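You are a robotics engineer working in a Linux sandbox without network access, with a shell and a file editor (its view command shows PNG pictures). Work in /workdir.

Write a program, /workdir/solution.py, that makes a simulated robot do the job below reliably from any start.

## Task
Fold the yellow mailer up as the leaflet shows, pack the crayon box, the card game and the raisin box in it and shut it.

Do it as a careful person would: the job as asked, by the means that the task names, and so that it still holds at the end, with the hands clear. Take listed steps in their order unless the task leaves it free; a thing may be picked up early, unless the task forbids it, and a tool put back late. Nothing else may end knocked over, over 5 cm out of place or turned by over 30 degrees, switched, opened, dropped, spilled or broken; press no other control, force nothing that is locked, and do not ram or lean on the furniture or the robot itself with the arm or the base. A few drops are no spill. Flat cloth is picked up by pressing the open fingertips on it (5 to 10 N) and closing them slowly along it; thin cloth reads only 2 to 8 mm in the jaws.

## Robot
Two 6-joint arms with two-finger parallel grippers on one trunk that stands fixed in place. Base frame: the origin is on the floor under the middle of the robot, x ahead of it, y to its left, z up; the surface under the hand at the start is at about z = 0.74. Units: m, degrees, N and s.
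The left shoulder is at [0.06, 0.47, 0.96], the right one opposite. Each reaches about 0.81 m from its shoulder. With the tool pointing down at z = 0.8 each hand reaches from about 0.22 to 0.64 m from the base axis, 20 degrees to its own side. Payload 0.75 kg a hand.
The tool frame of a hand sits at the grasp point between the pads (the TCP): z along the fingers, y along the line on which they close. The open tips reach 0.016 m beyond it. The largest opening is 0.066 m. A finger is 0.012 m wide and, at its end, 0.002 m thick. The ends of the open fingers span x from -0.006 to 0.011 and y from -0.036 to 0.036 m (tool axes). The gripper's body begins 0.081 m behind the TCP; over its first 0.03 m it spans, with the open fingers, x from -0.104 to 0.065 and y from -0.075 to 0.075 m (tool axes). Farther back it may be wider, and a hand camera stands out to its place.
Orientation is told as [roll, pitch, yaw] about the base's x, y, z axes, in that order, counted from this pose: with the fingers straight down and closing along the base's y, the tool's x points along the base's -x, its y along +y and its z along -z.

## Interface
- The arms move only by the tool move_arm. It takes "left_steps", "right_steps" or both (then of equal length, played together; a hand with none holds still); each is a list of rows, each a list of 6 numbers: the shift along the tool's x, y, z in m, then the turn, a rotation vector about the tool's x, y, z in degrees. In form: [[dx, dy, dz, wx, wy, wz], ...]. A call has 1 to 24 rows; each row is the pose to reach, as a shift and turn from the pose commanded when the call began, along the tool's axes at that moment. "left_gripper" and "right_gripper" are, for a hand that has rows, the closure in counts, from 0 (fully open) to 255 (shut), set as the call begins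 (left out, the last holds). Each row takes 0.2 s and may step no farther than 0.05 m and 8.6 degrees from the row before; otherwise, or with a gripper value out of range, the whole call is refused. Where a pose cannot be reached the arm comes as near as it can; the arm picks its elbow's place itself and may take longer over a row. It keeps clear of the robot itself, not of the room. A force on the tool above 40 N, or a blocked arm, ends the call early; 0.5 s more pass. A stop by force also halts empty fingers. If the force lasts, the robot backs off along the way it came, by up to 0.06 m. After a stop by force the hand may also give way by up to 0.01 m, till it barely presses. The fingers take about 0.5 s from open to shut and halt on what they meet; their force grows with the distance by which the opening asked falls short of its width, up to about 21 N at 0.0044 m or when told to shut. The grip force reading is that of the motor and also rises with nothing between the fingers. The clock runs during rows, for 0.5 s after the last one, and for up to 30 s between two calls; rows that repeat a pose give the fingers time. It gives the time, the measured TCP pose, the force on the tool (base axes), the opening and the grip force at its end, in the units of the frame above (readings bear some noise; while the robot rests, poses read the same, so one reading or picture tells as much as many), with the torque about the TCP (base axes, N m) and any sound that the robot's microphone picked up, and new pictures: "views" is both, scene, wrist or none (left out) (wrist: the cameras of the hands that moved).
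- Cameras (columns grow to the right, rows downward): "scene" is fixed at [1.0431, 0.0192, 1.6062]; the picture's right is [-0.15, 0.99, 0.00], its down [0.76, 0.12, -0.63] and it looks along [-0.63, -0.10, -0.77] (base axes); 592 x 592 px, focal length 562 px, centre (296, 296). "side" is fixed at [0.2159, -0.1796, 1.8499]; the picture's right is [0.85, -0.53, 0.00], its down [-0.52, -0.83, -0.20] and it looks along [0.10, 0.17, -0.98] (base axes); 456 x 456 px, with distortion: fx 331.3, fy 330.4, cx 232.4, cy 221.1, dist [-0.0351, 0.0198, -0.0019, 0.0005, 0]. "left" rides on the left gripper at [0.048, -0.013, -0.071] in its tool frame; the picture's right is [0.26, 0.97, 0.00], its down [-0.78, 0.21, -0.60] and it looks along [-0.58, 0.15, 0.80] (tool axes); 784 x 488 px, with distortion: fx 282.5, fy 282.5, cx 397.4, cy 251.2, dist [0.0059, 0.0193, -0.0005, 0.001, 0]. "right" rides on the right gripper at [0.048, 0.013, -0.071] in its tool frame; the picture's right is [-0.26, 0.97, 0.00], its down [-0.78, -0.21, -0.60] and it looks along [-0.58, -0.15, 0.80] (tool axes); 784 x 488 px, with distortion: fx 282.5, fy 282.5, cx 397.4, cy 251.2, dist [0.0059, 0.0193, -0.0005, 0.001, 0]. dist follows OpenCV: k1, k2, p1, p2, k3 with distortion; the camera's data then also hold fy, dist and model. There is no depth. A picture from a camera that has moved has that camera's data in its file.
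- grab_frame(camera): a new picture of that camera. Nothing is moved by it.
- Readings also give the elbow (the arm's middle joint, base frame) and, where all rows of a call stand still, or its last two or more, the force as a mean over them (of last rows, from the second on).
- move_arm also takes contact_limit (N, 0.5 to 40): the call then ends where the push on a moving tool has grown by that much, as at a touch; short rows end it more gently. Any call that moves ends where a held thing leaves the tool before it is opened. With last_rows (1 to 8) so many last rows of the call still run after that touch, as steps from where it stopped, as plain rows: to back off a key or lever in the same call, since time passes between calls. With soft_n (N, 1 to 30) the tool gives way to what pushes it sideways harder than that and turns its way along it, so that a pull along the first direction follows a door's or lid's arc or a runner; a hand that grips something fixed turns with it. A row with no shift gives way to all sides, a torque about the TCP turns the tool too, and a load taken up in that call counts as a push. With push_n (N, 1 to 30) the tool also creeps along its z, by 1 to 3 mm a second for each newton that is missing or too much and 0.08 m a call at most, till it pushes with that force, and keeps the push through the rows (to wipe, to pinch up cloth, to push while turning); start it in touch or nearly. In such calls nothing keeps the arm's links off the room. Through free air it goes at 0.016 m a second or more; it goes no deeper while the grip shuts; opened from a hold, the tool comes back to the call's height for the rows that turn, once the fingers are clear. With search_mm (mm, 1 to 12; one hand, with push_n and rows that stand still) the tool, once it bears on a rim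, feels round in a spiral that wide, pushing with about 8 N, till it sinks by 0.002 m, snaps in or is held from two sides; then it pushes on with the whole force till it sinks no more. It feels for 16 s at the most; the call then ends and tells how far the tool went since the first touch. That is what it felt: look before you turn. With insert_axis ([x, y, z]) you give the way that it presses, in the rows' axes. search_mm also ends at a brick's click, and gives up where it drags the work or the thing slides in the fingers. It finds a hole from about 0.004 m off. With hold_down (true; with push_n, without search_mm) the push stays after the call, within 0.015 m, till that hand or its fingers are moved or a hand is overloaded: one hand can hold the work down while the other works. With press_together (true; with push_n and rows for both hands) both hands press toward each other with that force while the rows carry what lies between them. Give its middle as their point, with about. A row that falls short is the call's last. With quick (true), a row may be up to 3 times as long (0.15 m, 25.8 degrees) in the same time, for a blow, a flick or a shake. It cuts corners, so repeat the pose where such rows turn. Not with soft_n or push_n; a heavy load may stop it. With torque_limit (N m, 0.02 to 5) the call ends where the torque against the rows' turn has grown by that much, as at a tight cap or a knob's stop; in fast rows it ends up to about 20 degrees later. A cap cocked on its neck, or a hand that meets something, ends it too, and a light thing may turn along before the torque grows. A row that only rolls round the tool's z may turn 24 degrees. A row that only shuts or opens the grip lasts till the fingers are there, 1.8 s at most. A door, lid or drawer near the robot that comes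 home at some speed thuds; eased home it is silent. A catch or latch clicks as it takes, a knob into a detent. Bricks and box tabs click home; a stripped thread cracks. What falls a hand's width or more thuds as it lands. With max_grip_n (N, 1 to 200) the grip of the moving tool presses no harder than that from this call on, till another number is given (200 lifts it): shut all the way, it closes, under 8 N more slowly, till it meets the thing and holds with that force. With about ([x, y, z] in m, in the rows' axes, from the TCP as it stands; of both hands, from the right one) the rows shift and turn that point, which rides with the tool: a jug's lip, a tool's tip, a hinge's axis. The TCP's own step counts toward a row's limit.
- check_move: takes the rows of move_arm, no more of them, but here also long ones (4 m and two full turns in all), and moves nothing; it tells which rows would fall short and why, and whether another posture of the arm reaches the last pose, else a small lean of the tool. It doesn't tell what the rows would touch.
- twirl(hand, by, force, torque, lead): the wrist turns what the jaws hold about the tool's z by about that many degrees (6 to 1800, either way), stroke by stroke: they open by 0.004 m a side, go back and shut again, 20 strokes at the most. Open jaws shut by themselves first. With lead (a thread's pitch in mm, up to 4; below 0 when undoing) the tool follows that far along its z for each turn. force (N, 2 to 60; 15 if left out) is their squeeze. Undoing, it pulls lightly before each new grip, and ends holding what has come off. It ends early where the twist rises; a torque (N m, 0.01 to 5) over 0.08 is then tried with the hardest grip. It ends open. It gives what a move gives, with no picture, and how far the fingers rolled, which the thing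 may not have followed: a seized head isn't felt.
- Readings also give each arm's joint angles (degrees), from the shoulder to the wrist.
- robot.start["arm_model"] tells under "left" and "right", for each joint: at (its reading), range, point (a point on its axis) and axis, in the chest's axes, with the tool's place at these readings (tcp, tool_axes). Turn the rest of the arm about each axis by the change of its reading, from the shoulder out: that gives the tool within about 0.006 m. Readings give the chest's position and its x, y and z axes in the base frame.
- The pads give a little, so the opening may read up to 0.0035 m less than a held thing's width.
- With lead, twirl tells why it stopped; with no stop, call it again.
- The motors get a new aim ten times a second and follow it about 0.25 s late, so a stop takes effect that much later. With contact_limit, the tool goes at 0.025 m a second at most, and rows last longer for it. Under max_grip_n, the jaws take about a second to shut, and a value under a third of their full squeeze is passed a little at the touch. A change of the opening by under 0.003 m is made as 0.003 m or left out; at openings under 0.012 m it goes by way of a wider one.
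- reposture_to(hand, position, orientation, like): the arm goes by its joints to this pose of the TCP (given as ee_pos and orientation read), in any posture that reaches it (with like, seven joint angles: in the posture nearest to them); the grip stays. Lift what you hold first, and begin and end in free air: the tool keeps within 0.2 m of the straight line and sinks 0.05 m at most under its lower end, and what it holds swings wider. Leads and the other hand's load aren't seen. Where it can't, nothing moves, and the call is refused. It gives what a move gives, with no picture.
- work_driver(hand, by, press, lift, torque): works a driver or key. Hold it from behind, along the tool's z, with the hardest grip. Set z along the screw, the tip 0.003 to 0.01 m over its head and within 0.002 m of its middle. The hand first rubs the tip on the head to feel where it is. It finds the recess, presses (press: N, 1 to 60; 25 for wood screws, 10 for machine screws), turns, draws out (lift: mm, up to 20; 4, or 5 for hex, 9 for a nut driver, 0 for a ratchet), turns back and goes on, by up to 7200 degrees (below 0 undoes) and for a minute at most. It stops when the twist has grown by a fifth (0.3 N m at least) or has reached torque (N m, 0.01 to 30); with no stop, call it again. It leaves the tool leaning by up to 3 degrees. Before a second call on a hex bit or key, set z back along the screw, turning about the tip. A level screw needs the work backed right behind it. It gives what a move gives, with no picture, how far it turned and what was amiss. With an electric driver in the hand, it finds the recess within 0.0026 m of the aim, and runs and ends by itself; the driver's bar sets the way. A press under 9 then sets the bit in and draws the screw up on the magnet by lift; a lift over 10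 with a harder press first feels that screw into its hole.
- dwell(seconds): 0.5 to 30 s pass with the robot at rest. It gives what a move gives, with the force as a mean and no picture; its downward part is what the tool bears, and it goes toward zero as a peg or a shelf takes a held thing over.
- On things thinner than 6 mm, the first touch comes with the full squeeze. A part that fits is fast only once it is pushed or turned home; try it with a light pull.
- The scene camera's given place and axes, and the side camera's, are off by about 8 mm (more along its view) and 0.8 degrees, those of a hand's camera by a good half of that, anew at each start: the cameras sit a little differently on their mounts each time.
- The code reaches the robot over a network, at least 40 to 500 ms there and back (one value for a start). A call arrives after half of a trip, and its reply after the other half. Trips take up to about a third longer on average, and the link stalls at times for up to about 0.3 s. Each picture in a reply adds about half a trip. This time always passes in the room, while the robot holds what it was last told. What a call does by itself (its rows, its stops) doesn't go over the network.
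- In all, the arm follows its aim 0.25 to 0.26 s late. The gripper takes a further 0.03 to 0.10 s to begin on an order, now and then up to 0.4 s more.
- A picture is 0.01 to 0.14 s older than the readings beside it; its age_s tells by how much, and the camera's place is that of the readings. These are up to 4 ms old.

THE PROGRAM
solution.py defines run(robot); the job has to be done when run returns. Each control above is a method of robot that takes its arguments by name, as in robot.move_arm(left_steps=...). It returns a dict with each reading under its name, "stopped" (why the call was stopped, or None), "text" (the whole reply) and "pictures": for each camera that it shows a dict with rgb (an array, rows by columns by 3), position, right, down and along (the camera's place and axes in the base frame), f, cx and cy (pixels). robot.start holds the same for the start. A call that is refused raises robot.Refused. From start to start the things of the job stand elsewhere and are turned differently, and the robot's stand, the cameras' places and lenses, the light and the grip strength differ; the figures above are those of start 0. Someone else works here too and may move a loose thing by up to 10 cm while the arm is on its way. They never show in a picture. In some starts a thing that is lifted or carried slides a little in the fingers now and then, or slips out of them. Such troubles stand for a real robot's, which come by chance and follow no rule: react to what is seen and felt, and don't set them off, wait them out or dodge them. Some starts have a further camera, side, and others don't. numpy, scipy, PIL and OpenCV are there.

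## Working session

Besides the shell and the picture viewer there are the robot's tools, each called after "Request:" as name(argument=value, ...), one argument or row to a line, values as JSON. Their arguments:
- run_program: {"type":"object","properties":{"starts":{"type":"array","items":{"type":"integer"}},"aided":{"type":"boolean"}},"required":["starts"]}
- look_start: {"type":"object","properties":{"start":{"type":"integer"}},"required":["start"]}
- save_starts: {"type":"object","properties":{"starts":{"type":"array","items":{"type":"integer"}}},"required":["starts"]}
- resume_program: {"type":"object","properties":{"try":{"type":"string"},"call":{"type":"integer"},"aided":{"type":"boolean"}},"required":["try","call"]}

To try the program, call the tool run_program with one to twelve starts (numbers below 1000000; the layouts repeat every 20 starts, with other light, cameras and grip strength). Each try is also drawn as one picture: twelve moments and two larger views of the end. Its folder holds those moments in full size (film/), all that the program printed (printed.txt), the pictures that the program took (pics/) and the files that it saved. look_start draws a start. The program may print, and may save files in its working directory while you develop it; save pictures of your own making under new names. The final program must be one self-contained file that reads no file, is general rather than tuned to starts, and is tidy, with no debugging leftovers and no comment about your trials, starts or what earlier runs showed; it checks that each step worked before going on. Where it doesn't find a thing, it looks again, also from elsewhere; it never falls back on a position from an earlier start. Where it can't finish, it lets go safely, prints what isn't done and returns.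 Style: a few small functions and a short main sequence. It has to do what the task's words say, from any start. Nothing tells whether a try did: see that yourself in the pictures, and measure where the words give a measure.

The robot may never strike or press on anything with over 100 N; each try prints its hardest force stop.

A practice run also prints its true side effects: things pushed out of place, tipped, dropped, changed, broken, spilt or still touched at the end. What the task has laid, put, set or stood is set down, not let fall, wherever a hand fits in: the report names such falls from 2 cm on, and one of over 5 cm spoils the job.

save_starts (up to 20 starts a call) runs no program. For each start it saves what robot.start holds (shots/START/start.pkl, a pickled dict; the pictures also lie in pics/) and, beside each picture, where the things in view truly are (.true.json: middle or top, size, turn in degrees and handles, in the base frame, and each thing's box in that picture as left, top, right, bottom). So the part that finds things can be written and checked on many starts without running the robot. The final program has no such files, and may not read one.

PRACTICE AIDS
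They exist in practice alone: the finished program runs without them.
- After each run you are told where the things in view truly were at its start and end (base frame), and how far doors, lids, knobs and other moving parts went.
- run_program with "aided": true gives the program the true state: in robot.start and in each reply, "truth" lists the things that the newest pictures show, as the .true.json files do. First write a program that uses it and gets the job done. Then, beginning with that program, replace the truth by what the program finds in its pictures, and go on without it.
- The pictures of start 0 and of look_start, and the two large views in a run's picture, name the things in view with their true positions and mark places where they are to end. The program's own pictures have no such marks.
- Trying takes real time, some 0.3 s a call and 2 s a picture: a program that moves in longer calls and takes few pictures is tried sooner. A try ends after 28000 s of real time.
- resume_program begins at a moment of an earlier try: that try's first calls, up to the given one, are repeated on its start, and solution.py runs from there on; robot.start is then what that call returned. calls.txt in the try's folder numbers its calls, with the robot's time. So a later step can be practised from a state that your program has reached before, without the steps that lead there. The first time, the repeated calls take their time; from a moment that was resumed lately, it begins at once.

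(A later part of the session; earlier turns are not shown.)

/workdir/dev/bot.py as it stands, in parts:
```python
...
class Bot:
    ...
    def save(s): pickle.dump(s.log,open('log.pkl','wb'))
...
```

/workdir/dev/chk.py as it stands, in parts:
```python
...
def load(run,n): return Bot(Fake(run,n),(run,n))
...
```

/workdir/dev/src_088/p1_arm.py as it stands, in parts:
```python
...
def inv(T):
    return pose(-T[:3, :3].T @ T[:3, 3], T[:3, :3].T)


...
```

View /workdir/runs/089_start107/film.png

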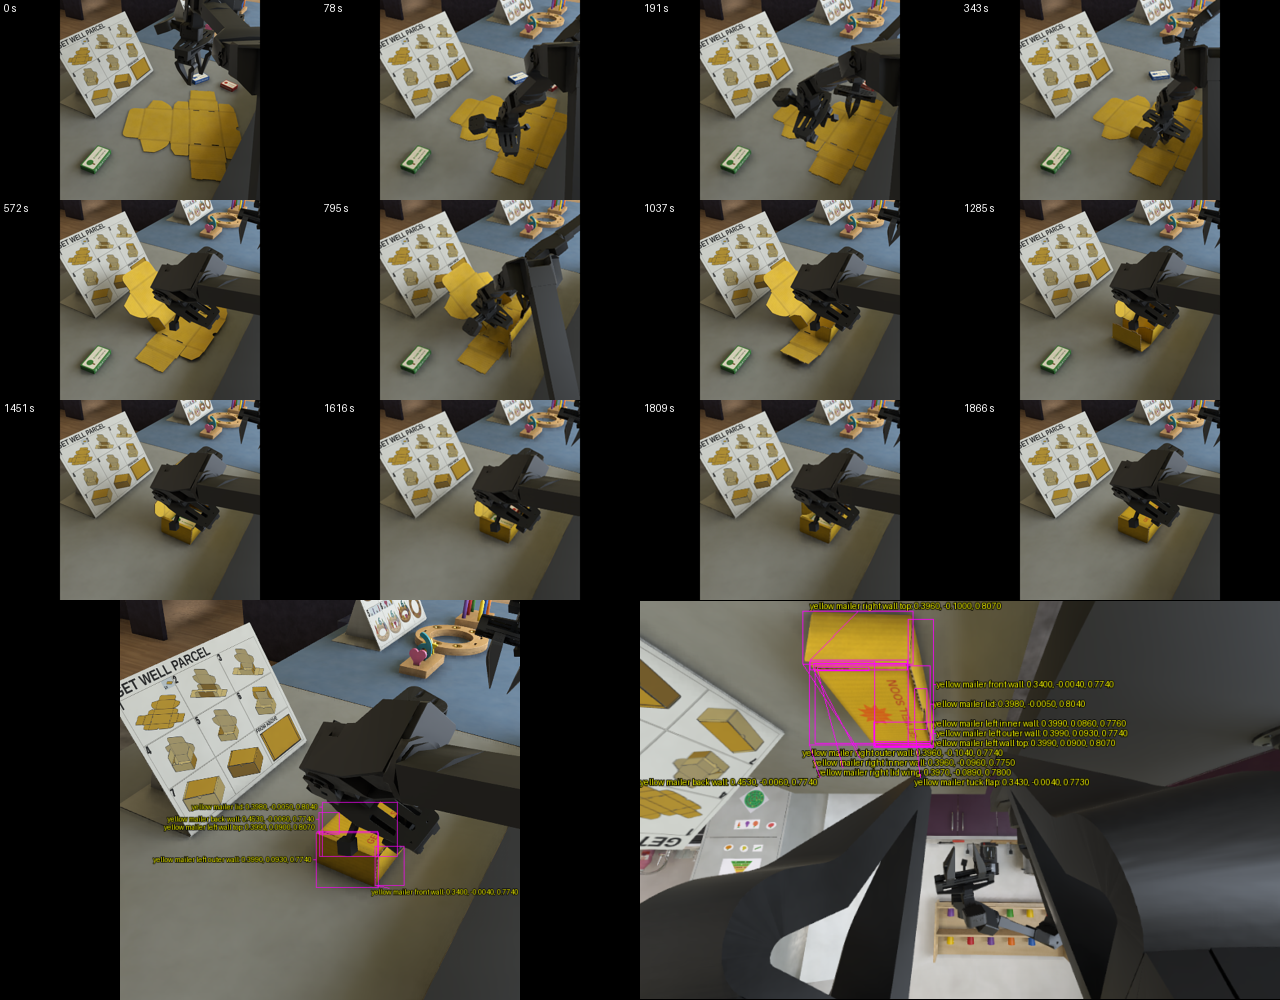

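```bash
cd /workdir; ls runs/089_start107 runs/089_start107/film; ls runs/089_start107/pics | tail -30; for s in 100 101 102 103 104 105 106 107 108 109 110 111; do echo "== $s"; cat runs/089_start$s/printed.txt | cut -c1-200 | tail -5; done; cp solution.py dev/solution_089.py; md5sum solution.py
```

```text
runs/089_start107:
calls.txt
film
film.png
pics
printed.txt
solution.py

runs/089_start107/film:
00_0s.png
01_78s.png
02_191s.png
03_343s.png
04_572s.png
05_795s.png
06_1037s.png
07_1285s.png
08_1451s.png
09_1616s.png
10_1809s.png
11_1866s.png
636_right.json
636_right.png
637_scene.json
637_scene.png
638_side.json
638_side.png
662_left.json
662_left.png
662_right.json
662_right.png
664_left.json
664_left.png
664_right.json
664_right.png
665_left.json
665_left.png
665_right.json
665_right.png
666_scene.json
666_scene.png
667_side.json
667_side.png
688_left.json
688_left.png
688_right.json
688_right.png
689_scene.json
689_scene.png
690_side.json
690_side.png
== 100
The mailer is folded, packed and shut.
== 101
The mailer is folded, packed and shut.
== 102
The mailer is folded, packed and shut.
== 103
clearing the crayon box away: the crayon box is not where it was
The mailer is folded, packed and shut.
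== 104
The mailer is folded, packed and shut.
== 105
The mailer is folded, packed and shut.
== 106
The mailer is folded, packed and shut.
== 107
packing the raisin box: stopped in row 3 (right hand): the held thing left the tool; the commanded pose is now the measured one
The mailer is folded, packed and shut.
== 108
The mailer is folded, packed and shut.
== 109
The mailer is folded, packed and shut.
== 110
The mailer is folded, packed and shut.
== 111
packing the card game: the card game is not in the fingers
The mailer is folded, packed and shut.
25a552b5a44e1c2e533be635eeb68a2a  solution.py
```

```bash
cd /workdir; ls runs/089_start107/pics/*.png | wc -l; ls runs/089_start107/pics/*.png | tail -45 | xargs -n1 basename | tr '\n' ' '; echo; grep -n "def " solution.py | wc -l; sed -n '/^def pack/,$p' solution.py
```

```text
188
537_left.png 540_right.png 541_right.png 555_left.png 555_right.png 556_scene.png 557_side.png 560_left.png 562_right.png 563_right.png 570_left.png 570_right.png 571_scene.png 572_side.png 573_right.png 574_right.png 587_left.png 587_right.png 588_scene.png 589_side.png 592_left.png 606_left.png 606_right.png 608_scene.png 609_side.png 633_left.png 633_right.png 635_left.png 635_right.png 636_left.png 636_right.png 637_scene.png 638_side.png 662_left.png 662_right.png 664_left.png 664_right.png 665_left.png 665_right.png 666_scene.png 667_side.png 688_left.png 688_right.png 689_scene.png 690_side.png 
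206
def pack(job, name):
    """Lays a carton on the lower pile, against the back wall to leave room for the tuck flap."""
    hand = locate(job, name)
    if not usable_grips(hand, job.cartons[name], PACKING_GRIPS, heights_around(job, name)):
        park(hand, name, work_cells(job))

    def seat(u, v, z):
        return hand.panel() @ pose(hand.mirror * (u, v, z) / 1e3, rot('z', 90))

    def pile(u):
        cells = carton_cells(name, seat(u, 4, 0))
        return 3 + 18 * sum(cells[carton_cells(*packed)].any() for packed in job.packed.items())

    def way(*points):
        return [gripping(seat(*point), PACKING_GRIPS[0]) for point in points]

    def deliver(_):
        u, v = min((33, -33), key=pile), min(57 - CARTONS[name].size[0] * 500, 13)
        hand.fly(way((TURNING_ROOM, -30, 45)))
        hand.move(way((215, -20, 45), (170, -20, 85), (u, -15, 85), (u, 2, 75)), free=True)
        hand.move(way((u, 4, pile(u) + 15)), step=15)
        set_down(hand, name, *way((u, v, pile(u))))
        job.cartons[name] = seat(u, v, pile(u))
        hand.move(way((u, -5, 85), (190, -20, 110)))

    carry(hand, name, PACKING_GRIPS, deliver)


# ---------------------------------------------------------------- laying the blank out

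TRAY_SITE = np.array([0.40, 0, -90])


def places_between(start, end, part=1.0, count=5):
    change = np.r_[end[:2] - start[:2], wrap(end[2] - start[2])]
    return start + np.linspace(0, part, count)[:, None] * change


def swept_cells(start, end):
    blanks = [blank_cells(*place) for place in places_between(start, end, 1, 15)]
    return grown(np.any(blanks, 0), 0.015) > 0


def work_cells(job):
    """The cells that the mailer and the hands need during the folding."""
    u, v = axes_of(CELLS, *job.site)
    return (np.abs(u) < 0.265) & (v < 0.32)


def choose_site(job):
    """The place nearest to the middle at which the blank can be turned clear of the leaflet."""
    leaflet = CELLS[grown(job.leaflet, 0.005) > 0]

    def overlap(x, y, yaw):
        return (panel_at((leaflet - [x, y, 0]) @ rot('z', yaw)) >= 0).sum()

    def cost(site):
        turning = places_between(np.r_[site[:2], job.box['yaw']], site)
        worst = max(overlap(*place) for place in (turning if must_swivel(job, site) else [site]))
        return worst + ((site[0] - job.site[0]) / 0.015)**2

    return min(job.site - np.outer(range(6), [0.005, 0, 0]), key=cost)


def must_swivel(job, goal):
    return abs(wrap(goal[2] - job.box['yaw'])) > 30


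def drag_tracks(job, goal):
    """For each hand, the track of the spot of the blank by which it is best dragged toward goal."""
    inside = cv2.erode((COVER.T >= 0).astype('u1'), np.ones((35, 35)))[::15, ::15]
    spots = np.array([(u * 15 - 300, v * 15 - 300, 3) for u, v in np.argwhere(inside)]) / 1e3
    turn = abs(wrap(goal[2] - job.box['yaw']))
    for part in np.array([1, 0.75, 0.5, 0.3]) * min(1, 55 / max(turn, 1)):
        way = places_between(job.place, goal, part)
        tracks = np.array([spots @ rot('z', yaw).T + [x, y, job.floor] for x, y, yaw in way])
        x, y, cost = tracks[..., 0], tracks[..., 1], {}
        for hand in HANDS:
            far = np.linalg.norm((tracks - shoulder(hand))[..., :2], axis=-1)
            cost[hand] = ((x - 0.33)**2 + (y - 0.15 * SIDE[hand])**2
                          + ((far > 0.58) | (x < 0.255) | (x > 0.48))).max(0)
        total = cost['left'][:, None] + cost['right'] + ((y[:, :, None] - y[:, None]).min(0) < 0.17)
        if total.min() < 1:
            best = np.unravel_index(total.argmin(), total.shape)
            return way[-1], {hand: tracks[:, i] for hand, i in zip(HANDS, best)}
    raise Mishap('the blank is out of reach')


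def drag(job, goal):
    """Drags the blank toward goal with a fingertip of each hand."""
    def pressing(hand, point):
        x, y, _ = point - shoulder(hand)
        heading = np.degrees(np.arctan2(y, x))
        return pose(point, aim(heading, 15, -90 * SIDE[hand])) @ pose(-FINGERTIP)

    arms, (end, tracks) = job.arms, drag_tracks(job, goal)
    ways = {hand: [pressing(hand, point) for point in track] for hand, track in tracks.items()}
    pulls = {hand: track[-1] - track[0] for hand, track in tracks.items()}
    arms.fly({hand: raised(way[0], 0.025) for hand, way in ways.items()},
             grip=dict.fromkeys(HANDS, 0), max_grip_n=200)
    arms.move({hand: raised(way[0], -0.006) for hand, way in ways.items()}, step=12)
    felt = {hand: (arms.at(hand) - way[0])[2, 3] for hand, way in ways.items()}
    arms.move({hand: [raised(T, felt[hand]) for T in way] for hand, way in ways.items()}, step=5,
              push={hand: 2 * pull / (np.linalg.norm(pull) + 0.005) + [0, 0, -8]
                    for hand, pull in pulls.items()})
    arms.move({hand: [arms.at(hand), raised(arms.at(hand), 0.03)] for hand in HANDS}, step=15)
    job.place = end


def is_at(job, goal, tolerance):
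    return (np.linalg.norm((job.place - goal)[:2]) < tolerance[0]
            and abs(wrap(job.box['yaw'] - goal[2])) < tolerance[1])


def slide(job, goal, tolerance=(0.01, 3)):
    job.attempt('sliding the blank', lambda: drag(job, goal), lambda: is_at(job, goal, tolerance),
                tries=20)


def lay_out(job):
    """Brings the blank to lie square in front of the robot, with the cartons out of the way."""
    job.survey()
    for name in CARTONS:
        locate(job, name)
    job.site = choose_site(job)
    if must_swivel(job, job.site):
        middle = np.r_[job.site[:2], job.box['yaw']]
        clear_away(job, swept_cells(job.place, middle))
        slide(job, middle, (0.04, 20))
    clear_away(job, swept_cells(job.place, job.site))
    slide(job, job.site)
    job.survey()
    clear_away(job, work_cells(job))


# ---------------------------------------------------------------- folding the tray

# A crease springs back by about half of its fold, and by less once it has been held a while.
SETTING_TIME = 30
Flap = namedtuple('Flap', 'root out length')
BACK_EAR = Flap((94.8, 85), np.array([1, 0]), 52.2)
FRONT_EAR = Flap((94.8, -85), np.array([1, 0]), 52.2)
FRONT_CORNER = Flap((108, -56.5), np.array([0, -1]), 62)
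FRONT_END = Flap((60, -56.5), np.array([0, -1]), 64.5)
INNER_WALL = Flap((166.7, 0), np.array([1, 0]), 66)
# Grips on a back ear: the spot, the fingers' slant toward the lid and their turn.
CRANK_GRIP = ((129, 86), 35, 180)
STEADYING_GRIP = ((129, 97), 47, 0)
# The way over a side wall: u and z of the inner fingertip, the opening, the lean and the turn.
WRAPPING = ((102, 75, 64, 40, -50), (70, 72, 64, 40, -46), (60, 65, 50, 28, -20),
            (62, 55, 42, 18, -5), (66, 40, 36, 11, 0), (70, 24, 32, 4, 0))


def hold_down(hand, u, v, lean, tilt, turn):
    T = hand.tip((u, v, 3), lean, tilt, turn)
    hand.approach(raised(T, 0.11), 0)
    hand.move([raised(T, dz) for dz in (0.02, 0.005, -0.0015)])
    hand.bear(11)


def hold_base(hand):
    hold_down(hand, 35, 20, 22, 0, 100)


def finger_at(hand, flap, r, z, lean, gap=60, side=0):
    """The open hand with its outer fingertip r out from a flap's crease and z up."""
    p = np.r_[flap.root + r * flap.out, z]
    if flap.out[0]:
        return hand.tip(p, lean, 0, 180, -gap / 2)
    return hand.tip(p, side, lean, -90, gap / 2)


def pry(hand, flap, top, lean=8, force=5, gently=False):
    """Starts a flat flap: a fingertip on the table presses against its edge and rises."""
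    def edge(a, off=0):
        return finger_at(hand, flap, *flap.length * unit(a) + [off, table], lean)

    table = -3
    hand.approach(finger_at(hand, flap, flap.length + 9, 100, 18), 60)
    hand.move(raised(edge(0, 9), 0.018), free=True)
    hand.move(edge(0, 9), step=12)
    table += hand.lag()[2]
    hand.move(edge(0), -np.r_[force * flap.out, 3.5], step=4)
    for a in np.linspace(0, top, 2 + top // 14)[1:]:
        c, s = unit(a - 10)
        hand.move(edge(a), -(force if a < 42 else 2.5) * np.r_[c * flap.out, s], step=4)
    if gently:
        hand.arms.wait(8)
        top = 7
        hand.move(edge(top), -np.r_[3 * flap.out, 0], step=2)
    hand.move(edge(top, flap.length * (unit(top / 2) - unit(top))[0] + 14), step=15)


def swing(hand, flap, start, end, force, lean, over, gap=60, side=0):
    """Turns a started flap on, its edge lying on the leaning finger; gives the finger's poses."""
    over = min(over, (flap.length * unit(start)[1] - 2) / unit(lean)[0])

    def under(a, gap=gap, side=side):
        r, z = flap.length * unit(a) - over * unit(max(90 - lean, a)) + 1.5 * unit(a - 90)
        return finger_at(hand, flap, r, z + 1.5, lean, gap, side)

    way = [finger_at(hand, flap, flap.length + r, z, lean) for r, z in ((8, 100), (8, 30), (4, 3))]
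    hand.approach(way[0], 60)
    hand.move(way[1:], step=20)
    hand.move(under(start, 60, 0), step=8)
    for part, jaws in zip(np.array_split(np.arange(end, start, -12)[::-1], 3),
                          ((60, 0), (gap, side), (gap, side))):
        c, s = unit(part[-1])
        push = force * np.r_[-s * flap.out, c]
        hand.move([under(a, *jaws) for a in part], push, jaws[0], step=12)
    return under


def start_back_ear(hand):
    hold_down(hand.other, 60, 35, 12, 0, 100)
    pry(hand, BACK_EAR, 40)


def fold_back_ear(hand):
    hold_down(hand.other, 72, 0, 10, 0, 100)
    under = swing(hand, BACK_EAR, hand.angle('back_ear'), 166, 1.5, 25, 14)
    hand.arms.wait(3)
    hand.move([under(a) for a in range(154, 60, -12)], step=6)


def ear_grip(hand, spot, slant, turn, wall):
    return hand.tip((*spot, 1.5), 90, 0, turn, 0, slant, 'back_ear', back=wall,
                    back_ear=min(78 + wall / 3, 88))


def take_back_ear(hand, spot, slant, turn):
    wall = hand.angle('back')
    hand.approach(raised(ear_grip(hand, spot, slant - 18, turn, wall), 0.05), 40)
    hand.move(ear_grip(hand, spot, slant, turn, wall), step=15)
    hand.pinch('a back ear')


def crank_back(job, end):
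    """Turns the back wall up by both ears, carries it to the tray's site and keeps hold of it."""
    def crank(angles, goal, push):
        ways = {name: [] for name in HANDS}
        for a, job.place in zip(np.linspace(*angles, 5), places_between(job.place, goal)):
            for name, hand in job.hands.items():
                ways[name].append(ear_grip(hand, *CRANK_GRIP, a) @ misses[name])
        job.arms.move(ways, push=dict.fromkeys(HANDS, (0, 0, push)), step=10)

    start, over = job.box['back'], max(50, job.box['back'])
    for hand in job.hands.values():
        take_back_ear(hand, *CRANK_GRIP)
    misses = {name: inv(hand.goal()) @ hand.at() for name, hand in job.hands.items()}
    # Pushing down helps only once the pinched spot has come over the crease.
    crank((start, over), job.place, 1)
    crank((over, over), TRAY_SITE, 2.5)
    crank((over, end), TRAY_SITE, -3)
    job.box['back'] = end


def raise_back(job):
    """Creases the back wall so far that the lid stays off the table."""
    crank_back(job, 92)
    job.arms.wait(SETTING_TIME)
    job.arms.move({name: [about_back(hand, a) for a in (-15, -30, -42)]
                   for name, hand in job.hands.items()}, step=12)
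    for hand in job.hands.values():
        hand.release()


def about_back(hand, angle):
    """The hand's pose, turned on about the back wall's crease."""
    axis, point = panel_frames(hand.job.box)[1]['back']
    return pose(point, from_rotvec(axis * angle)) @ pose(-point) @ hand.goal()


def start_front_ear(hand):
    hold_down(hand.other, 35, -45, 22, 0, 100)
    pry(hand, FRONT_EAR, 29)


def loosen_front(hand):
    """Lifts the stiff front wall a little, from under the root of its started ear."""
    hold_down(hand.other, -50, 5, 25, 0, 100)
    pry(hand, FRONT_CORNER, 25, 17, 4, gently=True)


def start_front(hand):
    hold_down(hand.other, 5, 10, 25, 0, 100)
    pry(hand, FRONT_END, 52, 17, 3.5)


def fold_front(hand):
    """Flattens the started ear, and folds the front wall so far over that it stays upright."""
    def behind(a):
        r, z = 50 * unit(a) + 1.5 * unit(a - 90)
        return finger_at(hand, FRONT_END, r, z + 1.5, 15, 30, 27)

    hold_down(hand.other, -8, 38, 17, -3, 78)
    if hand.angle('front') < 45:
        hand.approach(hand.tip((132, -82, 100), 20, 0, 180), 0)
        hand.move([hand.tip((132, -82, z), 20, 0, 180) for z in (40, 20, 3, 0, 0, 40, 100)])
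    swing(hand, FRONT_END, min(hand.angle('front'), 60), 96, 2.5, 15, 18, 30, 27)
    for a, force in ((110, 3.5), (125, 4), (140, 5), (154, 6)):
        hand.move(behind(a), force * np.r_[0, unit(a)[::-1]], step=4, rest=3)
    hand.arms.wait(SETTING_TIME)
    hand.move([behind(a) for a in range(148, 65, -12)], step=5)


def fold_front_ear(hand):
    """Twists a front ear in, holding it from above."""
    def grip(a, wall=88):
        turn = 90 + max(0, 5 - a)
        return hand.tip((131, -100, 1.5), 0, 90, turn, on='front_ear', front_ear=a, front=wall)

    start, wall = hand.angle('front_ear'), hand.angle('front')
    hold_base(hand.other)
    hand.approach(raised(grip(start, wall), 0.07), 40)
    hand.move([grip(a, wall) for a in np.linspace(start, max(start, 10), 4)], step=15)
    hand.pinch('the front ear')
    hand.move([grip(a) for a in np.linspace(max(start, 10), 155, 12)], turn=8)
    hand.arms.wait(SETTING_TIME)
    hand.move([grip(a) for a in np.linspace(155, 88, 5)], turn=8)
    hand.pinch('the folded ear')
    hand.job.locked.update(hand.folds(front_ear=90))
    hand.jaws(30)


def take_front_wall(hand):
    way = [hand.tip(p, 25, tilt, -90) for p, tilt in (
        ((170, -85, 110), 10), ((10, -75, 90), 15), ((-15, -57, 76), 15), ((-15, -57, 60), 10),
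        ((-15, -57, 44), 2))]
    hand.approach(way[0], 30)
    hand.move(way[1:3], free=True)
    hand.move(way[3:], step=12)
    hand.pinch('the front wall')


def leave_front_wall(hand):
    hand.bearing = 0
    hand.move(hand.at(), grip=30, rest=2)
    hand.move([hand.tip(p, 25, 15, -90) for p in ((-15, -57, 76), (10, -75, 90))], step=20)


def square_up(job):
    """Brings the tray back to its site by its front wall, if it has slid."""
    def draw():
        hand = job.hands['left' if job.box['y'] > 0 else 'right']
        take_front_wall(hand)
        grip, way = inv(hand.panel()) @ hand.goal(), []
        for job.place in places_between(job.place, TRAY_SITE):
            way.append(hand.panel() @ grip)
        hand.move(way, (0, 0, 1), step=8, turn=2)
        hand.move(way[-1], (0, 0, -1.5))
        leave_front_wall(hand)

    job.attempt('squaring the tray', draw, lambda: is_at(job, TRAY_SITE, (0.02, 4)))


def start_inner_wall(hand):
    hold_base(hand.other)
    pry(hand, INNER_WALL, 72)


def stand_back(hand):
    """Turns the back wall nearly upright by an ear and keeps hold of it."""
    take_back_ear(hand, *STEADYING_GRIP)
    follow = hand.hold_on('back')
    for angle, force in ((58, 2), (72, 3), (86, 4)):
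        hand.move(follow(back=angle), (0, 0, -force), turn=3)
    hand.bearing = 4
    hand.job.look({'back': 86})
    if not 76 < hand.angle('back') < 90:
        raise Mishap('the back wall does not stand')


def crease_top(hand):
    """Takes a side flap between the fingers, and bends its narrow top over their tips."""
    def scoop(u, z):
        return hand.tip((u, -5, z), 50, 0, 180, -25)

    def nip(outer, top, ahead):
        u, z = (163.4, 1.5) - ahead * unit(top)
        return hand.tip((u, -5, z), 90 - top, 0, 180, on='outer', outer=outer)

    hold_down(hand.other, 40, -8, 14, 6, 0)
    hand.approach(scoop(245, 50), 50)
    hand.move(scoop(243, 12), free=True)
    hand.move(scoop(240, 5))
    hand.move([scoop(190, 6), scoop(170, 8)], (-1.5, 0, 0), step=10)
    hand.move(scoop(161, 18), (-2, 0, 1), step=5)
    hand.move(nip(38, 2, 6), (-1, 0, 1.5), 0, rest=3)
    hand.pinch('the side flap')
    for stage in ((28, 30, 3), (16, 60, 0), (6, 90, -1.5), (0, 108, -2), (0, 124, -3)):
        hand.move(nip(*stage), (0, 0, -4), step=5, turn=5)
    hand.arms.wait(SETTING_TIME)
    hand.move([nip(12, 90, -2), nip(42, 66, -2)], (-0.5, 0, 1), step=8)
    hand.move(nip(24, 66, -2), step=5)
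    hand.jaws(20)
    hand.move(hand.goal() @ pose([0, 0, -0.085]))


def astride(hand, u, z, gap=0, lean=0, turn=0, v=-8):
    """The hand over a side wall with its inner fingertip at u and z, its slim side to the lid."""
    tilt = np.interp(turn, (-90, -55), (0.5, 8))
    return hand.tip((u, v - turn / 5, z), lean, tilt, turn, -gap / 2)


def wrap_side(hand, first_v, v):
    """Scoops a side wall up, takes its top between the fingers and wraps it over the ears."""
    def under(a):
        u, z = (99.8, 1.5) + 55 * unit(a)
        turn, along = (np.interp(a, (30, 88), ends) for ends in ((-90, -58), (first_v, v)))
        return astride(hand, u, z, 64, 49 - a / 10, turn, along)

    start = max(hand.angle('outer') - 16, 4)
    hand.approach(astride(hand, 205, 60, 64, 44, -90, first_v), 64)
    hand.move(astride(hand, 178, 3 + 55 * unit(start)[1], 64, 48, -90, first_v), step=15)
    for part in np.array_split(np.linspace(start, 88, 9), 3):
        hand.move([under(a) for a in part], (-2, 0, 0.3), step=8)
    for u, z, gap, lean, turn in WRAPPING:
        T = astride(hand, u, z, gap, lean, turn, v)
        hand.press_on(T, (-gap / 50, 0, -0.7), gap, step=6, turn=3)
        hand.check_free(22)


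def hold_side(hand):
    hand.approach(astride(hand, 95, 90), 30)
    hand.move(astride(hand, 95, 16), step=15)
    hand.jaws(0)
    hand.bear(6)


def seat_tabs(hand):
    """Squeezes a rolled wall home, and eases the grip so that its tabs drop into their slots."""
    hand.press_on(astride(hand, 73, 6, 32), (0, 0, -1), 32, step=6, max_grip_n=200)
    hand.press_on(astride(hand, 94, 15), grip=0, rest=3)
    if hand.opening() < 11:
        hand.press_on(astride(hand, 94, 15), grip=0, rest=4, max_grip_n=4)
        hand.press_on(astride(hand, 94, 7), (0, 0, -3), step=2, rest=2)


def is_locked(hand):
    return f'{hand.name} top' in hand.job.locked


def press_top(hand):
    hand.approach(astride(hand, 93, 105), 0)
    hand.move(astride(hand, 93, 76), free=True)
    hand.move(astride(hand, 93, 66), (0, 0, -8), step=4)


def roll_side(hand):
    """Rolls a side wall over the ears until its tabs click into the base."""
    job, keeper, clicks = hand.job, hand.other, hand.arms.clicks
    if keeper.bearing and not is_at(job, TRAY_SITE, (0.05, 12)):
        keeper.withdraw()
        job.look({'back': 50})
    if not keeper.bearing:
        square_up(job)
        (hold_side if is_locked(keeper) else stand_back)(keeper)
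    if hand.angle('outer') > 80:
        press_top(hand)
    else:
        # A tray that is held by an ear only swings toward the front as it is pushed.
        wrap_side(hand, *((5, 5) if is_locked(keeper) else (-8, -13)))
        for _ in range(5):
            seat_tabs(hand)
            if job.arms.clicks > clicks or hand.opening() > 16:
                break
            if not is_locked(keeper):
                keeper.press_on([about_back(keeper, a) for a in (6, -4, 0)], (0, 0, -4), turn=1)
    if job.arms.clicks > clicks:
        job.locked.update(hand.folds(outer=90, top=81, inner=99, back_ear=90))


def crease(hand, name, action, least, expected, **others):
    """Repeats an action until the crease rests at the least angle or more."""
    hand.job.attempt(f'folding the {crease_of(hand.name, name)}', lambda: action(hand),
                     lambda: hand.angle(name) >= least, hand.folds(**{name: expected}, **others))


def fold_back_wall(job):
    for hand in job.hands.values():
        crease(hand, 'back_ear', start_back_ear, 10, 21)
        crease(hand, 'back_ear', fold_back_ear, 80, 89)
    job.attempt('raising the back', lambda: raise_back(job), lambda: job.box['back'] >= 30,
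                {'back': 43, 'lid': 0, 'left back_ear': 88, 'right back_ear': 88})


def fold_front_wall(job):
    left, right = job.hands.values()
    crease(right, 'front_ear', start_front_ear, 10, 20)
    crease(right, 'front', loosen_front, 2.5, 5, front_ear=20)
    crease(left, 'front', start_front, 12, 20)
    job.attempt('folding the front', lambda: fold_front(right), lambda: job.box['front'] >= 82,
                {'front': 87, 'left front_ear': -15, 'right front_ear': -15})


def fold_side_walls(job):
    def bent(least):
        return lambda: hand.angle('top') + hand.angle('inner') >= least

    left, right = job.hands.values()
    for hand in (right, left):
        square_up(job)
        crease(hand, 'front_ear', fold_front_ear, 82, 90)
        job.attempt(f'starting the {hand.name} wall', lambda: start_inner_wall(hand), bent(15),
                    hand.folds(inner=26))
    for hand in (right, left):
        square_up(job)
        job.attempt(f'creasing the {hand.name} wall', lambda: crease_top(hand), bent(50),
                    hand.folds(outer=19, top=62, inner=10))
    for hand, keeper in ((right, left), (left, None)):
        job.attempt(f'locking the {hand.name} wall', lambda: roll_side(hand),
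                    lambda: is_locked(hand), hand.folds(back=88, outer=50, top=60, inner=50),
                    keeper=keeper)
    job.locked.update(front=89.5, back=90)
    job.look()


# ---------------------------------------------------------------- shutting the mailer

def crease_tuck(hand):
    """Rolls the tuck flap over, holding it from the side."""
    def grip(a, off=0):
        return hand.tip((55, 250, 1.5), 90, 0, 0, 0, 25, 'tuck', tuck=a, lid=0) @ pose([0, 0, -off])

    start = hand.angle('tuck')
    hand.approach(grip(start, 0.08), 30)
    hand.move(grip(start), step=20)
    hand.pinch('the tuck flap')
    hand.move([grip(a) for a in np.linspace(start, 115, 10)], (0, 0, -1), turn=6)
    hand.arms.wait(SETTING_TIME)
    hand.move([grip(a) for a in np.linspace(115, 60, 5)], turn=6)
    hand.jaws(16)
    hand.move(grip(60, 0.09))


def crease_wing(hand):
    """Pushes a wing of the lid over, while the other hand holds the tray by its front wall."""
    def behind(a, off=2, r=44, give=0):
        lid = np.interp(a, (0, 55, 80, 107, 160), (0.8 * give, give, 0.7 * give, -1, -7))
        p = hand.spot((87 + r, 178, -off), 'wing', wing=a, lid=lid if give else 0)
        return hand.tip(p, 65, 0, 90, head=22 - 0.27 * a)

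    # The lid gives way to the push, and more so while the wing's crease is fresh.
    keeper, give = hand.other, 11 if hand.angle('wing') < 12 else 5
    take_front_wall(keeper)
    keeper.bear(6)
    hand.approach(behind(0, 0, 110), 0)
    hand.move([behind(0, 18, 75), behind(0, 12)], free=True)
    for part in np.array_split(np.linspace(0, 160, 13)[1:], 6):
        push = 1.7 * np.r_[unit(-90 - part.mean()), 0]
        hand.move([behind(a, give=give) for a in part], push, step=10)
        hand.check_free(17)
    hand.arms.wait(SETTING_TIME)
    hand.move([behind(a) for a in np.linspace(160, 70, 7)], step=8)
    hand.move(behind(70, 70))
    leave_front_wall(keeper)


def shut_lid(hand):
    """Takes the lid's corner between the open fingers, steers its flap in and presses it home."""
    def fork(lid, tuck, tilt):
        p = hand.spot((10, 272 - lid / 10, 0), 'tuck', lid=lid, tuck=tuck)
        return hand.tip(p, 28, tilt, -90, 23) @ pose([0.009, 0, 0])

    def press(lid, tilt):
        p = hand.spot((10, 196, 0), 'lid', lid=lid)
        return hand.tip(p, 28, tilt, -90, -23) @ pose([0.009, 0, 0])

    if hand.angle('lid') < 62:
        hand.approach(raised(fork(0, 55, 5), 0.04), 46)
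        for stage in ((0, 55, 2), (7, 68, -3), (10, 90, -9), (12, 110, -15)):
            hand.press_on(fork(*stage), (0, 0, -2.5), step=8)
        for lid in (30, 45, 55, 61, 67):
            hand.press_on(fork(lid, 110, min(lid - 27, 37)), (0, 0.7, -1.8), step=8)
        lid = 68 + np.clip(hand.lag()[2], 0, 8) * 0.7
        hand.press_on(fork(lid, 110, 37), (0, 0.7, -1.8), step=5)
        hand.press_on(press(71, 15), (0, -0.5, -2), step=8)
    else:
        hand.approach(raised(press(60, 5), 0.02), 46)
    for lid, tilt, force, most_lag in ((80, 5, 3, 18), (90, -5, 6, 12), (90, -5, 12, 5)):
        hand.press_on(press(lid, tilt), (0, 0, -force), step=8)
        if hand.lag()[2] > most_lag:
            hand.press_on(raised(hand.at(), 0.005), grip=66)
            raise Mishap('the lid does not go down')
    hand.job.locked['tuck'] = 88


def close_up(job):
    left, right = job.hands.values()
    crease(right, 'tuck', crease_tuck, 42, 54, lid=0)
    for hand in (right, left):
        square_up(job)
        crease(hand, 'wing', crease_wing, 86, 98, lid=0)
    job.attempt('shutting the lid', lambda: shut_lid(left),
                lambda: 'tuck' in job.locked and job.box['lid'] >= 81, {'lid': 90, 'tuck': 55})


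def pack_all(job):
    def pack_squarely():
        square_up(job)
        pack(job, name)

    for name in CARTONS:
        job.attempt(f'packing the {name}', pack_squarely, lambda: is_packed(job, name), tries=6)


def run(robot):
    job = Job(robot)
    stages = [('laying the blank out', lay_out), ('folding the back wall', fold_back_wall),
              ('folding the front wall', fold_front_wall), ('folding the sides', fold_side_walls),
              ('packing the cartons', pack_all), ('shutting the mailer', close_up)]
    for i, (_, stage) in enumerate(stages):
        try:
            stage(job)
        except (Failure, Mishap) as trouble:
            job.withdraw()
            print(f'Stopped, since {trouble}. Not done:', ', '.join(dict(stages[i:])))
            return
    print('The mailer is folded, packed and shut.')
```

```bash
cd /workdir; cat > dev/sheet089.py <<'E'
import glob,os,sys,re
from PIL import Image, ImageDraw
run=sys.argv[1]
dirs=sorted(glob.glob(f'runs/{run}_start*'))
# for each try: the scene picture after the last packing (5th from the end) and the last
W=300
sheet=Image.new('RGB',(W*4,W*((len(dirs)+3)//4)))
sheet2=sheet.copy()
for i,d in enumerate(dirs):
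    sc=sorted(glob.glob(d+'/pics/*_scene.png'))
    k=int(os.path.basename(sc[-5])[:3])
    ws=[p for p in sorted(glob.glob(d+'/pics/*_left.png')+glob.glob(d+'/pics/*_right.png')) if k-3<=int(os.path.basename(p)[:3])<=k+4]
    print(d,[os.path.basename(p) for p in sc[-6:]],[os.path.basename(p) for p in ws])
    a=Image.open(ws[-1]).convert('RGB'); a=a.crop((150,0,638,488)).resize((W,W))
    b=Image.open(sc[-1]).convert('RGB').crop((190,180,450,440)).resize((W,W))
    for s,im in((sheet,a),(sheet2,b)):
        ImageDraw.Draw(im).text((4,4),d.split('start')[1],fill=(255,255,255))
        s.paste(im,(W*(i%4),W*(i//4)))
sheet.save(f'dev/packed_{run}.png'); sheet2.save(f'dev/final_{run}.png')
E
python dev/sheet089.py 089
```

```text
runs/089_start100 ['629_scene.png', '651_scene.png', '670_scene.png', '699_scene.png', '728_scene.png', '748_scene.png'] ['650_left.png', '650_right.png', '655_left.png']
runs/089_start101 ['587_scene.png', '610_scene.png', '630_scene.png', '659_scene.png', '688_scene.png', '708_scene.png'] ['609_left.png', '609_right.png', '614_left.png']
runs/089_start102 ['579_scene.png', '600_scene.png', '619_scene.png', '648_scene.png', '677_scene.png', '700_scene.png'] ['599_left.png', '599_right.png', '604_left.png']
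runs/089_start103 ['603_scene.png', '624_scene.png', '643_scene.png', '672_scene.png', '701_scene.png', '721_scene.png'] ['623_left.png', '623_right.png', '628_left.png']
runs/089_start104 ['540_scene.png', '563_scene.png', '583_scene.png', '612_scene.png', '641_scene.png', '664_scene.png'] ['562_left.png', '562_right.png', '567_left.png']
runs/089_start105 ['543_scene.png', '564_scene.png', '584_scene.png', '613_scene.png', '642_scene.png', '665_scene.png'] ['563_left.png', '563_right.png', '568_left.png']
runs/089_start106 ['550_scene.png', '573_scene.png', '593_scene.png', '622_scene.png', '651_scene.png', '671_scene.png'] ['572_left.png', '572_right.png', '577_left.png']
runs/089_start107 ['571_scene.png', '588_scene.png', '608_scene.png', '637_scene.png', '666_scene.png', '689_scene.png'] ['587_left.png', '587_right.png', '592_left.png']
runs/089_start108 ['573_scene.png', '596_scene.png', '616_scene.png', '646_scene.png', '675_scene.png', '698_scene.png'] ['595_left.png', '595_right.png', '600_left.png']
runs/089_start109 ['581_scene.png', '601_scene.png', '614_scene.png', '643_scene.png', '672_scene.png', '695_scene.png'] ['600_left.png', '600_right.png']
runs/089_start110 ['563_scene.png', '583_scene.png', '603_scene.png', '632_scene.png', '661_scene.png', '681_scene.png'] ['582_left.png', '582_right.png', '587_left.png']
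runs/089_start111 ['578_scene.png', '598_scene.png', '618_scene.png', '647_scene.png', '676_scene.png', '699_scene.png'] ['597_left.png', '597_right.png', '602_left.png']
```

View /workdir/dev/packed_089.png

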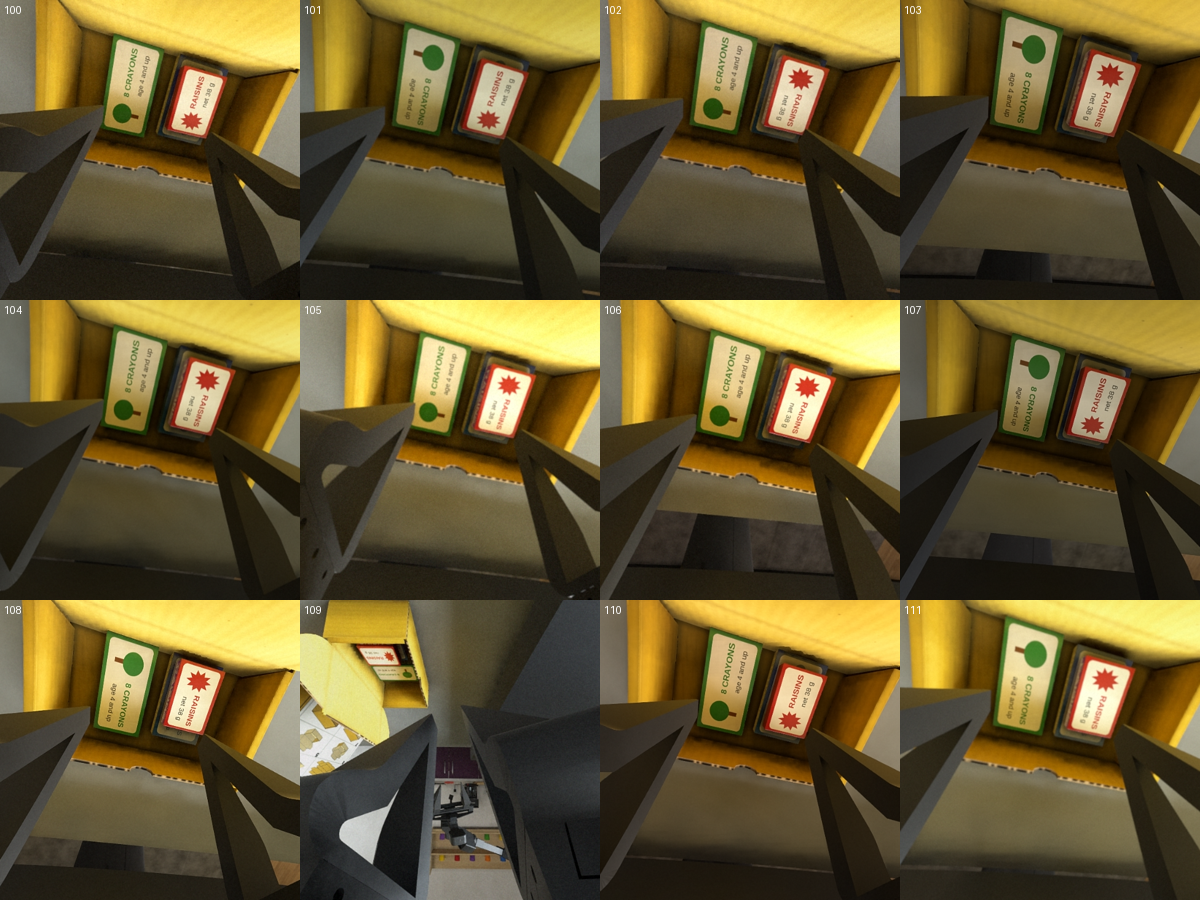

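View /workdir/dev/final_089.png

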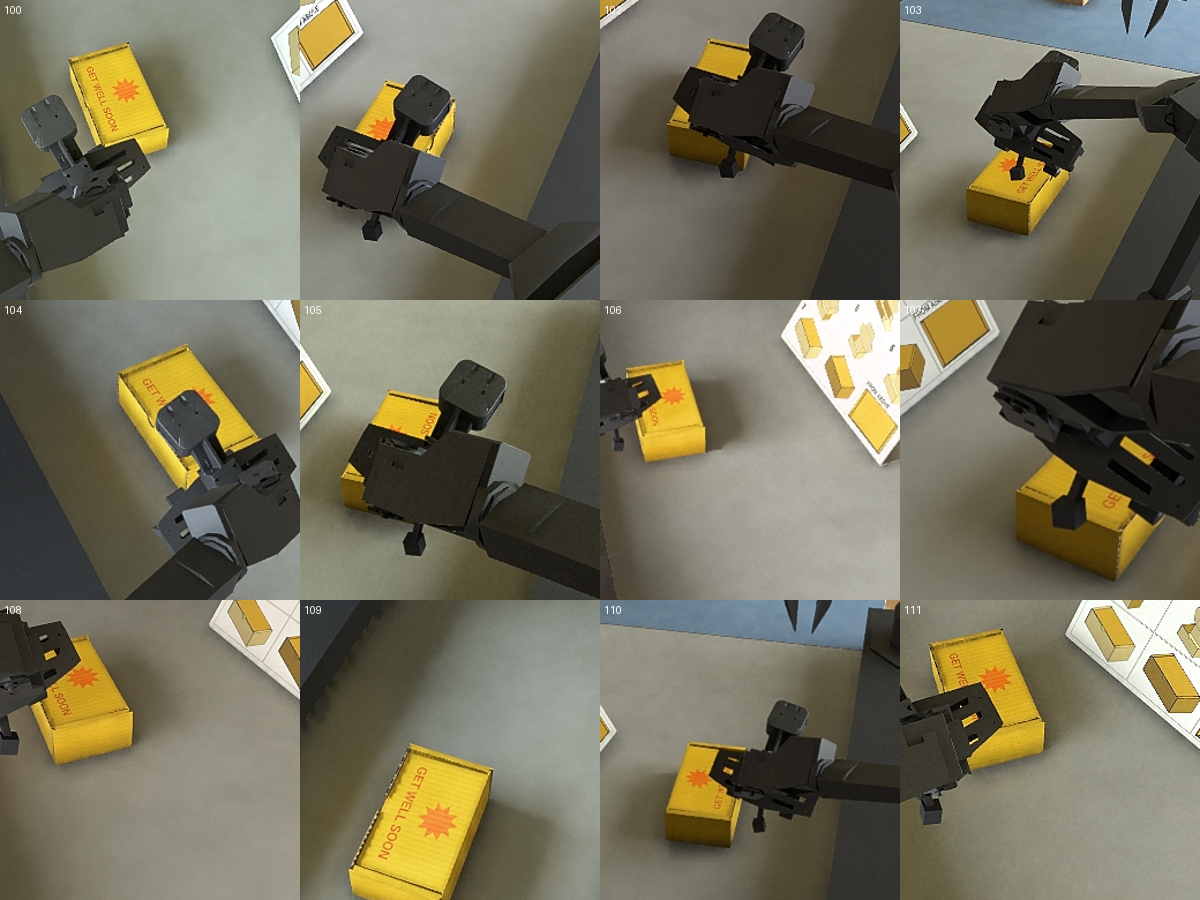

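```bash
cd /workdir; tail -4 runs/089_start107/calls.txt | cut -c1-400; python - <<'E'
import glob,json,numpy as np
from PIL import Image
for d in sorted(glob.glob('runs/089_start*')):
    out=[]
    for h,sy in (('left',-1),('right',1)):
        j=json.load(open(sorted(glob.glob(f'{d}/pics/*_{h}.json'))[-1]))
        Rw=np.array([j['right'],j['down'],j['along']]).T
        Rt=np.array([[ -0.26*sy,0.97,0],[-0.78,-0.21*sy,-0.60],[-0.58,-0.15*sy,0.80]]).T
        R=Rw@np.linalg.inv(Rt)
        tcp=np.array(j['position'])-R@np.array([0.048,0.013*sy,-0.071])
        out.append(f"{h} tcp {np.round(tcp,3)} cam {np.round(j['position'],3)}")
    print(d[-3:],*out)
ps=[p for p in sorted(glob.glob('runs/089_start109/pics/*.png')) if 578<=int(p.split('/')[-1][:3])<=616]
print([p.split('/')[-1] for p in ps])
sh=Image.new('RGB',(1200,400))
for i,n in enumerate(('581_scene','601_scene','614_scene')):
    sh.paste(Image.open(f'runs/089_start109/pics/{n}.png').convert('RGB').crop((210,270,410,470)).resize((400,400)),(400*i,0))
sh.save('dev/c109.png')
E
```

```text
637 1862.7 s reposture_to
638 1864.5 s move_arm
639 1865.3 s grab_frame
640 1866.0 s grab_frame
100 left tcp [0.286 0.237 1.008] cam [0.283 0.322 1.027] right tcp [ 0.282 -0.242  0.996] cam [ 0.281 -0.325  1.021]
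101 left tcp [0.288 0.24  0.998] cam [0.286 0.324 1.02 ] right tcp [ 0.28  -0.239  1.   ] cam [ 0.283 -0.323  1.024]
102 left tcp [0.281 0.238 1.003] cam [0.278 0.323 1.023] right tcp [ 0.274 -0.244  0.995] cam [ 0.272 -0.327  1.02 ]
103 left tcp [0.282 0.243 0.995] cam [0.283 0.326 1.02 ] right tcp [ 0.281 -0.239  1.   ] cam [ 0.28  -0.322  1.023]
104 left tcp [0.28  0.238 1.   ] cam [0.28  0.321 1.023] right tcp [ 0.279 -0.238  1.006] cam [ 0.279 -0.322  1.024]
105 left tcp [0.28  0.239 0.999] cam [0.278 0.322 1.022] right tcp [ 0.279 -0.241  0.997] cam [ 0.277 -0.325  1.02 ]
106 left tcp [0.278 0.241 0.998] cam [0.282 0.324 1.023] right tcp [ 0.275 -0.239  0.999] cam [ 0.276 -0.323  1.022]
107 left tcp [0.277 0.239 1.004] cam [0.277 0.323 1.027] right tcp [ 0.27  -0.242  1.   ] cam [ 0.272 -0.326  1.024]
108 left tcp [0.284 0.236 1.005] cam [0.281 0.32  1.024] right tcp [ 0.277 -0.242  0.997] cam [ 0.276 -0.326  1.02 ]
109 left tcp [0.28  0.244 0.993] cam [0.282 0.327 1.02 ] right tcp [ 0.283 -0.239  0.999] cam [ 0.28  -0.323  1.022]
110 left tcp [0.276 0.246 0.994] cam [0.28  0.329 1.021] right tcp [ 0.287 -0.234  1.007] cam [ 0.279 -0.318  1.025]
111 left tcp [0.283 0.243 1.003] cam [0.285 0.326 1.027] right tcp [ 0.282 -0.238  1.003] cam [ 0.276 -0.322  1.025]
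['580_left.png', '580_right.png', '581_scene.png', '582_side.png', '585_left.png', '600_left.png', '600_right.png', '601_scene.png', '602_side.png', '613_left.png', '613_right.png', '614_scene.png', '615_side.png']
```

View /workdir/dev/c109.png

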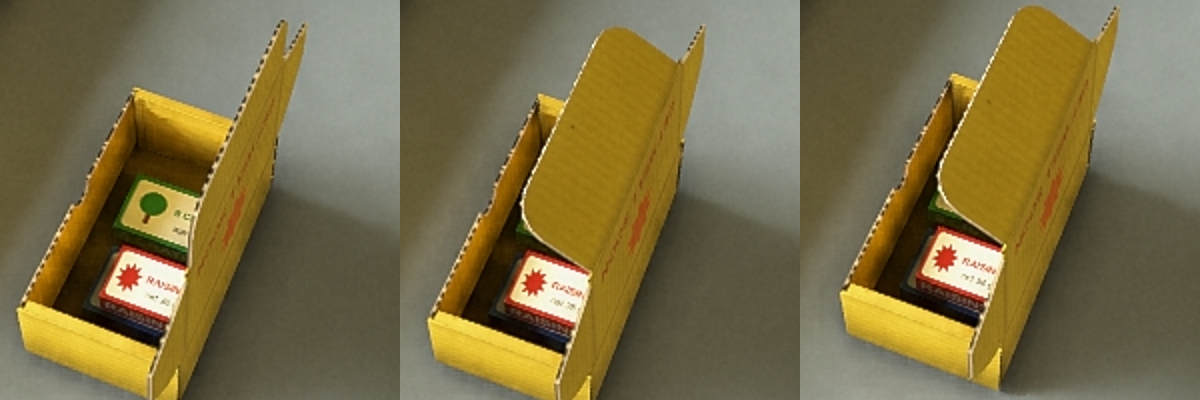

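```bash
cd /workdir; grep -n -i -E "truth|open\(|\.save|imwrite|pickle|debug|trial|start [0-9]|earlier|TODO|print\(|^import|^from" solution.py; echo ---; grep -n "#" solution.py | grep -v -- "-----" | cut -c1-130; echo ---; sed -n 1,25p solution.py; python -m pyflakes solution.py 2>&1 | head
```

```text
6:from collections import namedtuple
7:from contextlib import suppress
9:import cv2
10:import numpy as np
11:from scipy.ndimage import map_coordinates
12:from scipy.spatial.transform import Rotation
985:                print(f'{what}: {mishap}')
1797:            print(f'Stopped, since {trouble}. Not done:', ', '.join(dict(stages[i:])))
1799:    print('The mailer is folded, packed and shut.')
---
104:PLAY = np.array([0.12, 0.83, 0.45, 0.33, 0.28, 0.35])  # degrees lost to friction
105:SAG = np.array([0, 0.24, -0.22, 1.3, 0.6, 9.0])  # degrees per N m of the arm's weight
106:STIFFNESS = np.array([50, 265, 227, 10, 37, 10.0])  # N m per radian
175:        self.offset = np.zeros(6)  # true minus read joint angles
442:# Likely errors of a camera's mount (mm, degrees) and, for a hand's camera, of the arm's joints.
584:            shake = of_camera[:, :6]  # each picture has a small error of its own
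684:LABEL = (0.92, 0.84)  # the part of a top that its label covers
762:# Posts to look from: x, y, z, heading, lean and roll.
891:        if self.name in self.arms.unsure:  # only in free air do the joints show their command
908:        self.site = np.array([0.30, 0, -90])  # where the blank is worked on: x, y and yaw
958:        if any('wing' in crease for crease in expected):  # a wing may stand edge-on to the lookout
1103:        if hand.angle('back') > 30:  # the wrist needs room to turn beside the upright lid
1317:# A crease springs back by about half of its fold, and by less once it has been held a while.
1325:# Grips on a back ear: the spot, the fingers' slant toward the lid and their turn.
1328:# The way over a side wall: u and z of the inner fingertip, the opening, the lean and the turn.
1430:    # Pushing down helps only once the pinched spot has come over the crease.
1641:        # A tray that is held by an ear only swings toward the front as it is pushed.
1723:    # The lid gives way to the push, and more so while the wing's crease is fresh.
---
"""Folds the yellow mailer, packs the three cartons in it and shuts it.

Places on the mailer are told in mm in the frame of its base: u to the right, v toward the lid,
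z up from the table. Moves are told for the right hand and are mirrored for the left one.
"""
from collections import namedtuple
from contextlib import suppress

import cv2
import numpy as np
from scipy.ndimage import map_coordinates
from scipy.spatial.transform import Rotation

HANDS = ('left', 'right')
SIDE = {'left': 1.0, 'right': -1.0}
OTHER = {'left': 'right', 'right': 'left'}


class Mishap(Exception):
    """A move went wrong; the step can be tried again."""


class Slip(Mishap):
    """What the fingers held has left them."""
python3.13: No module named pyflakes
```

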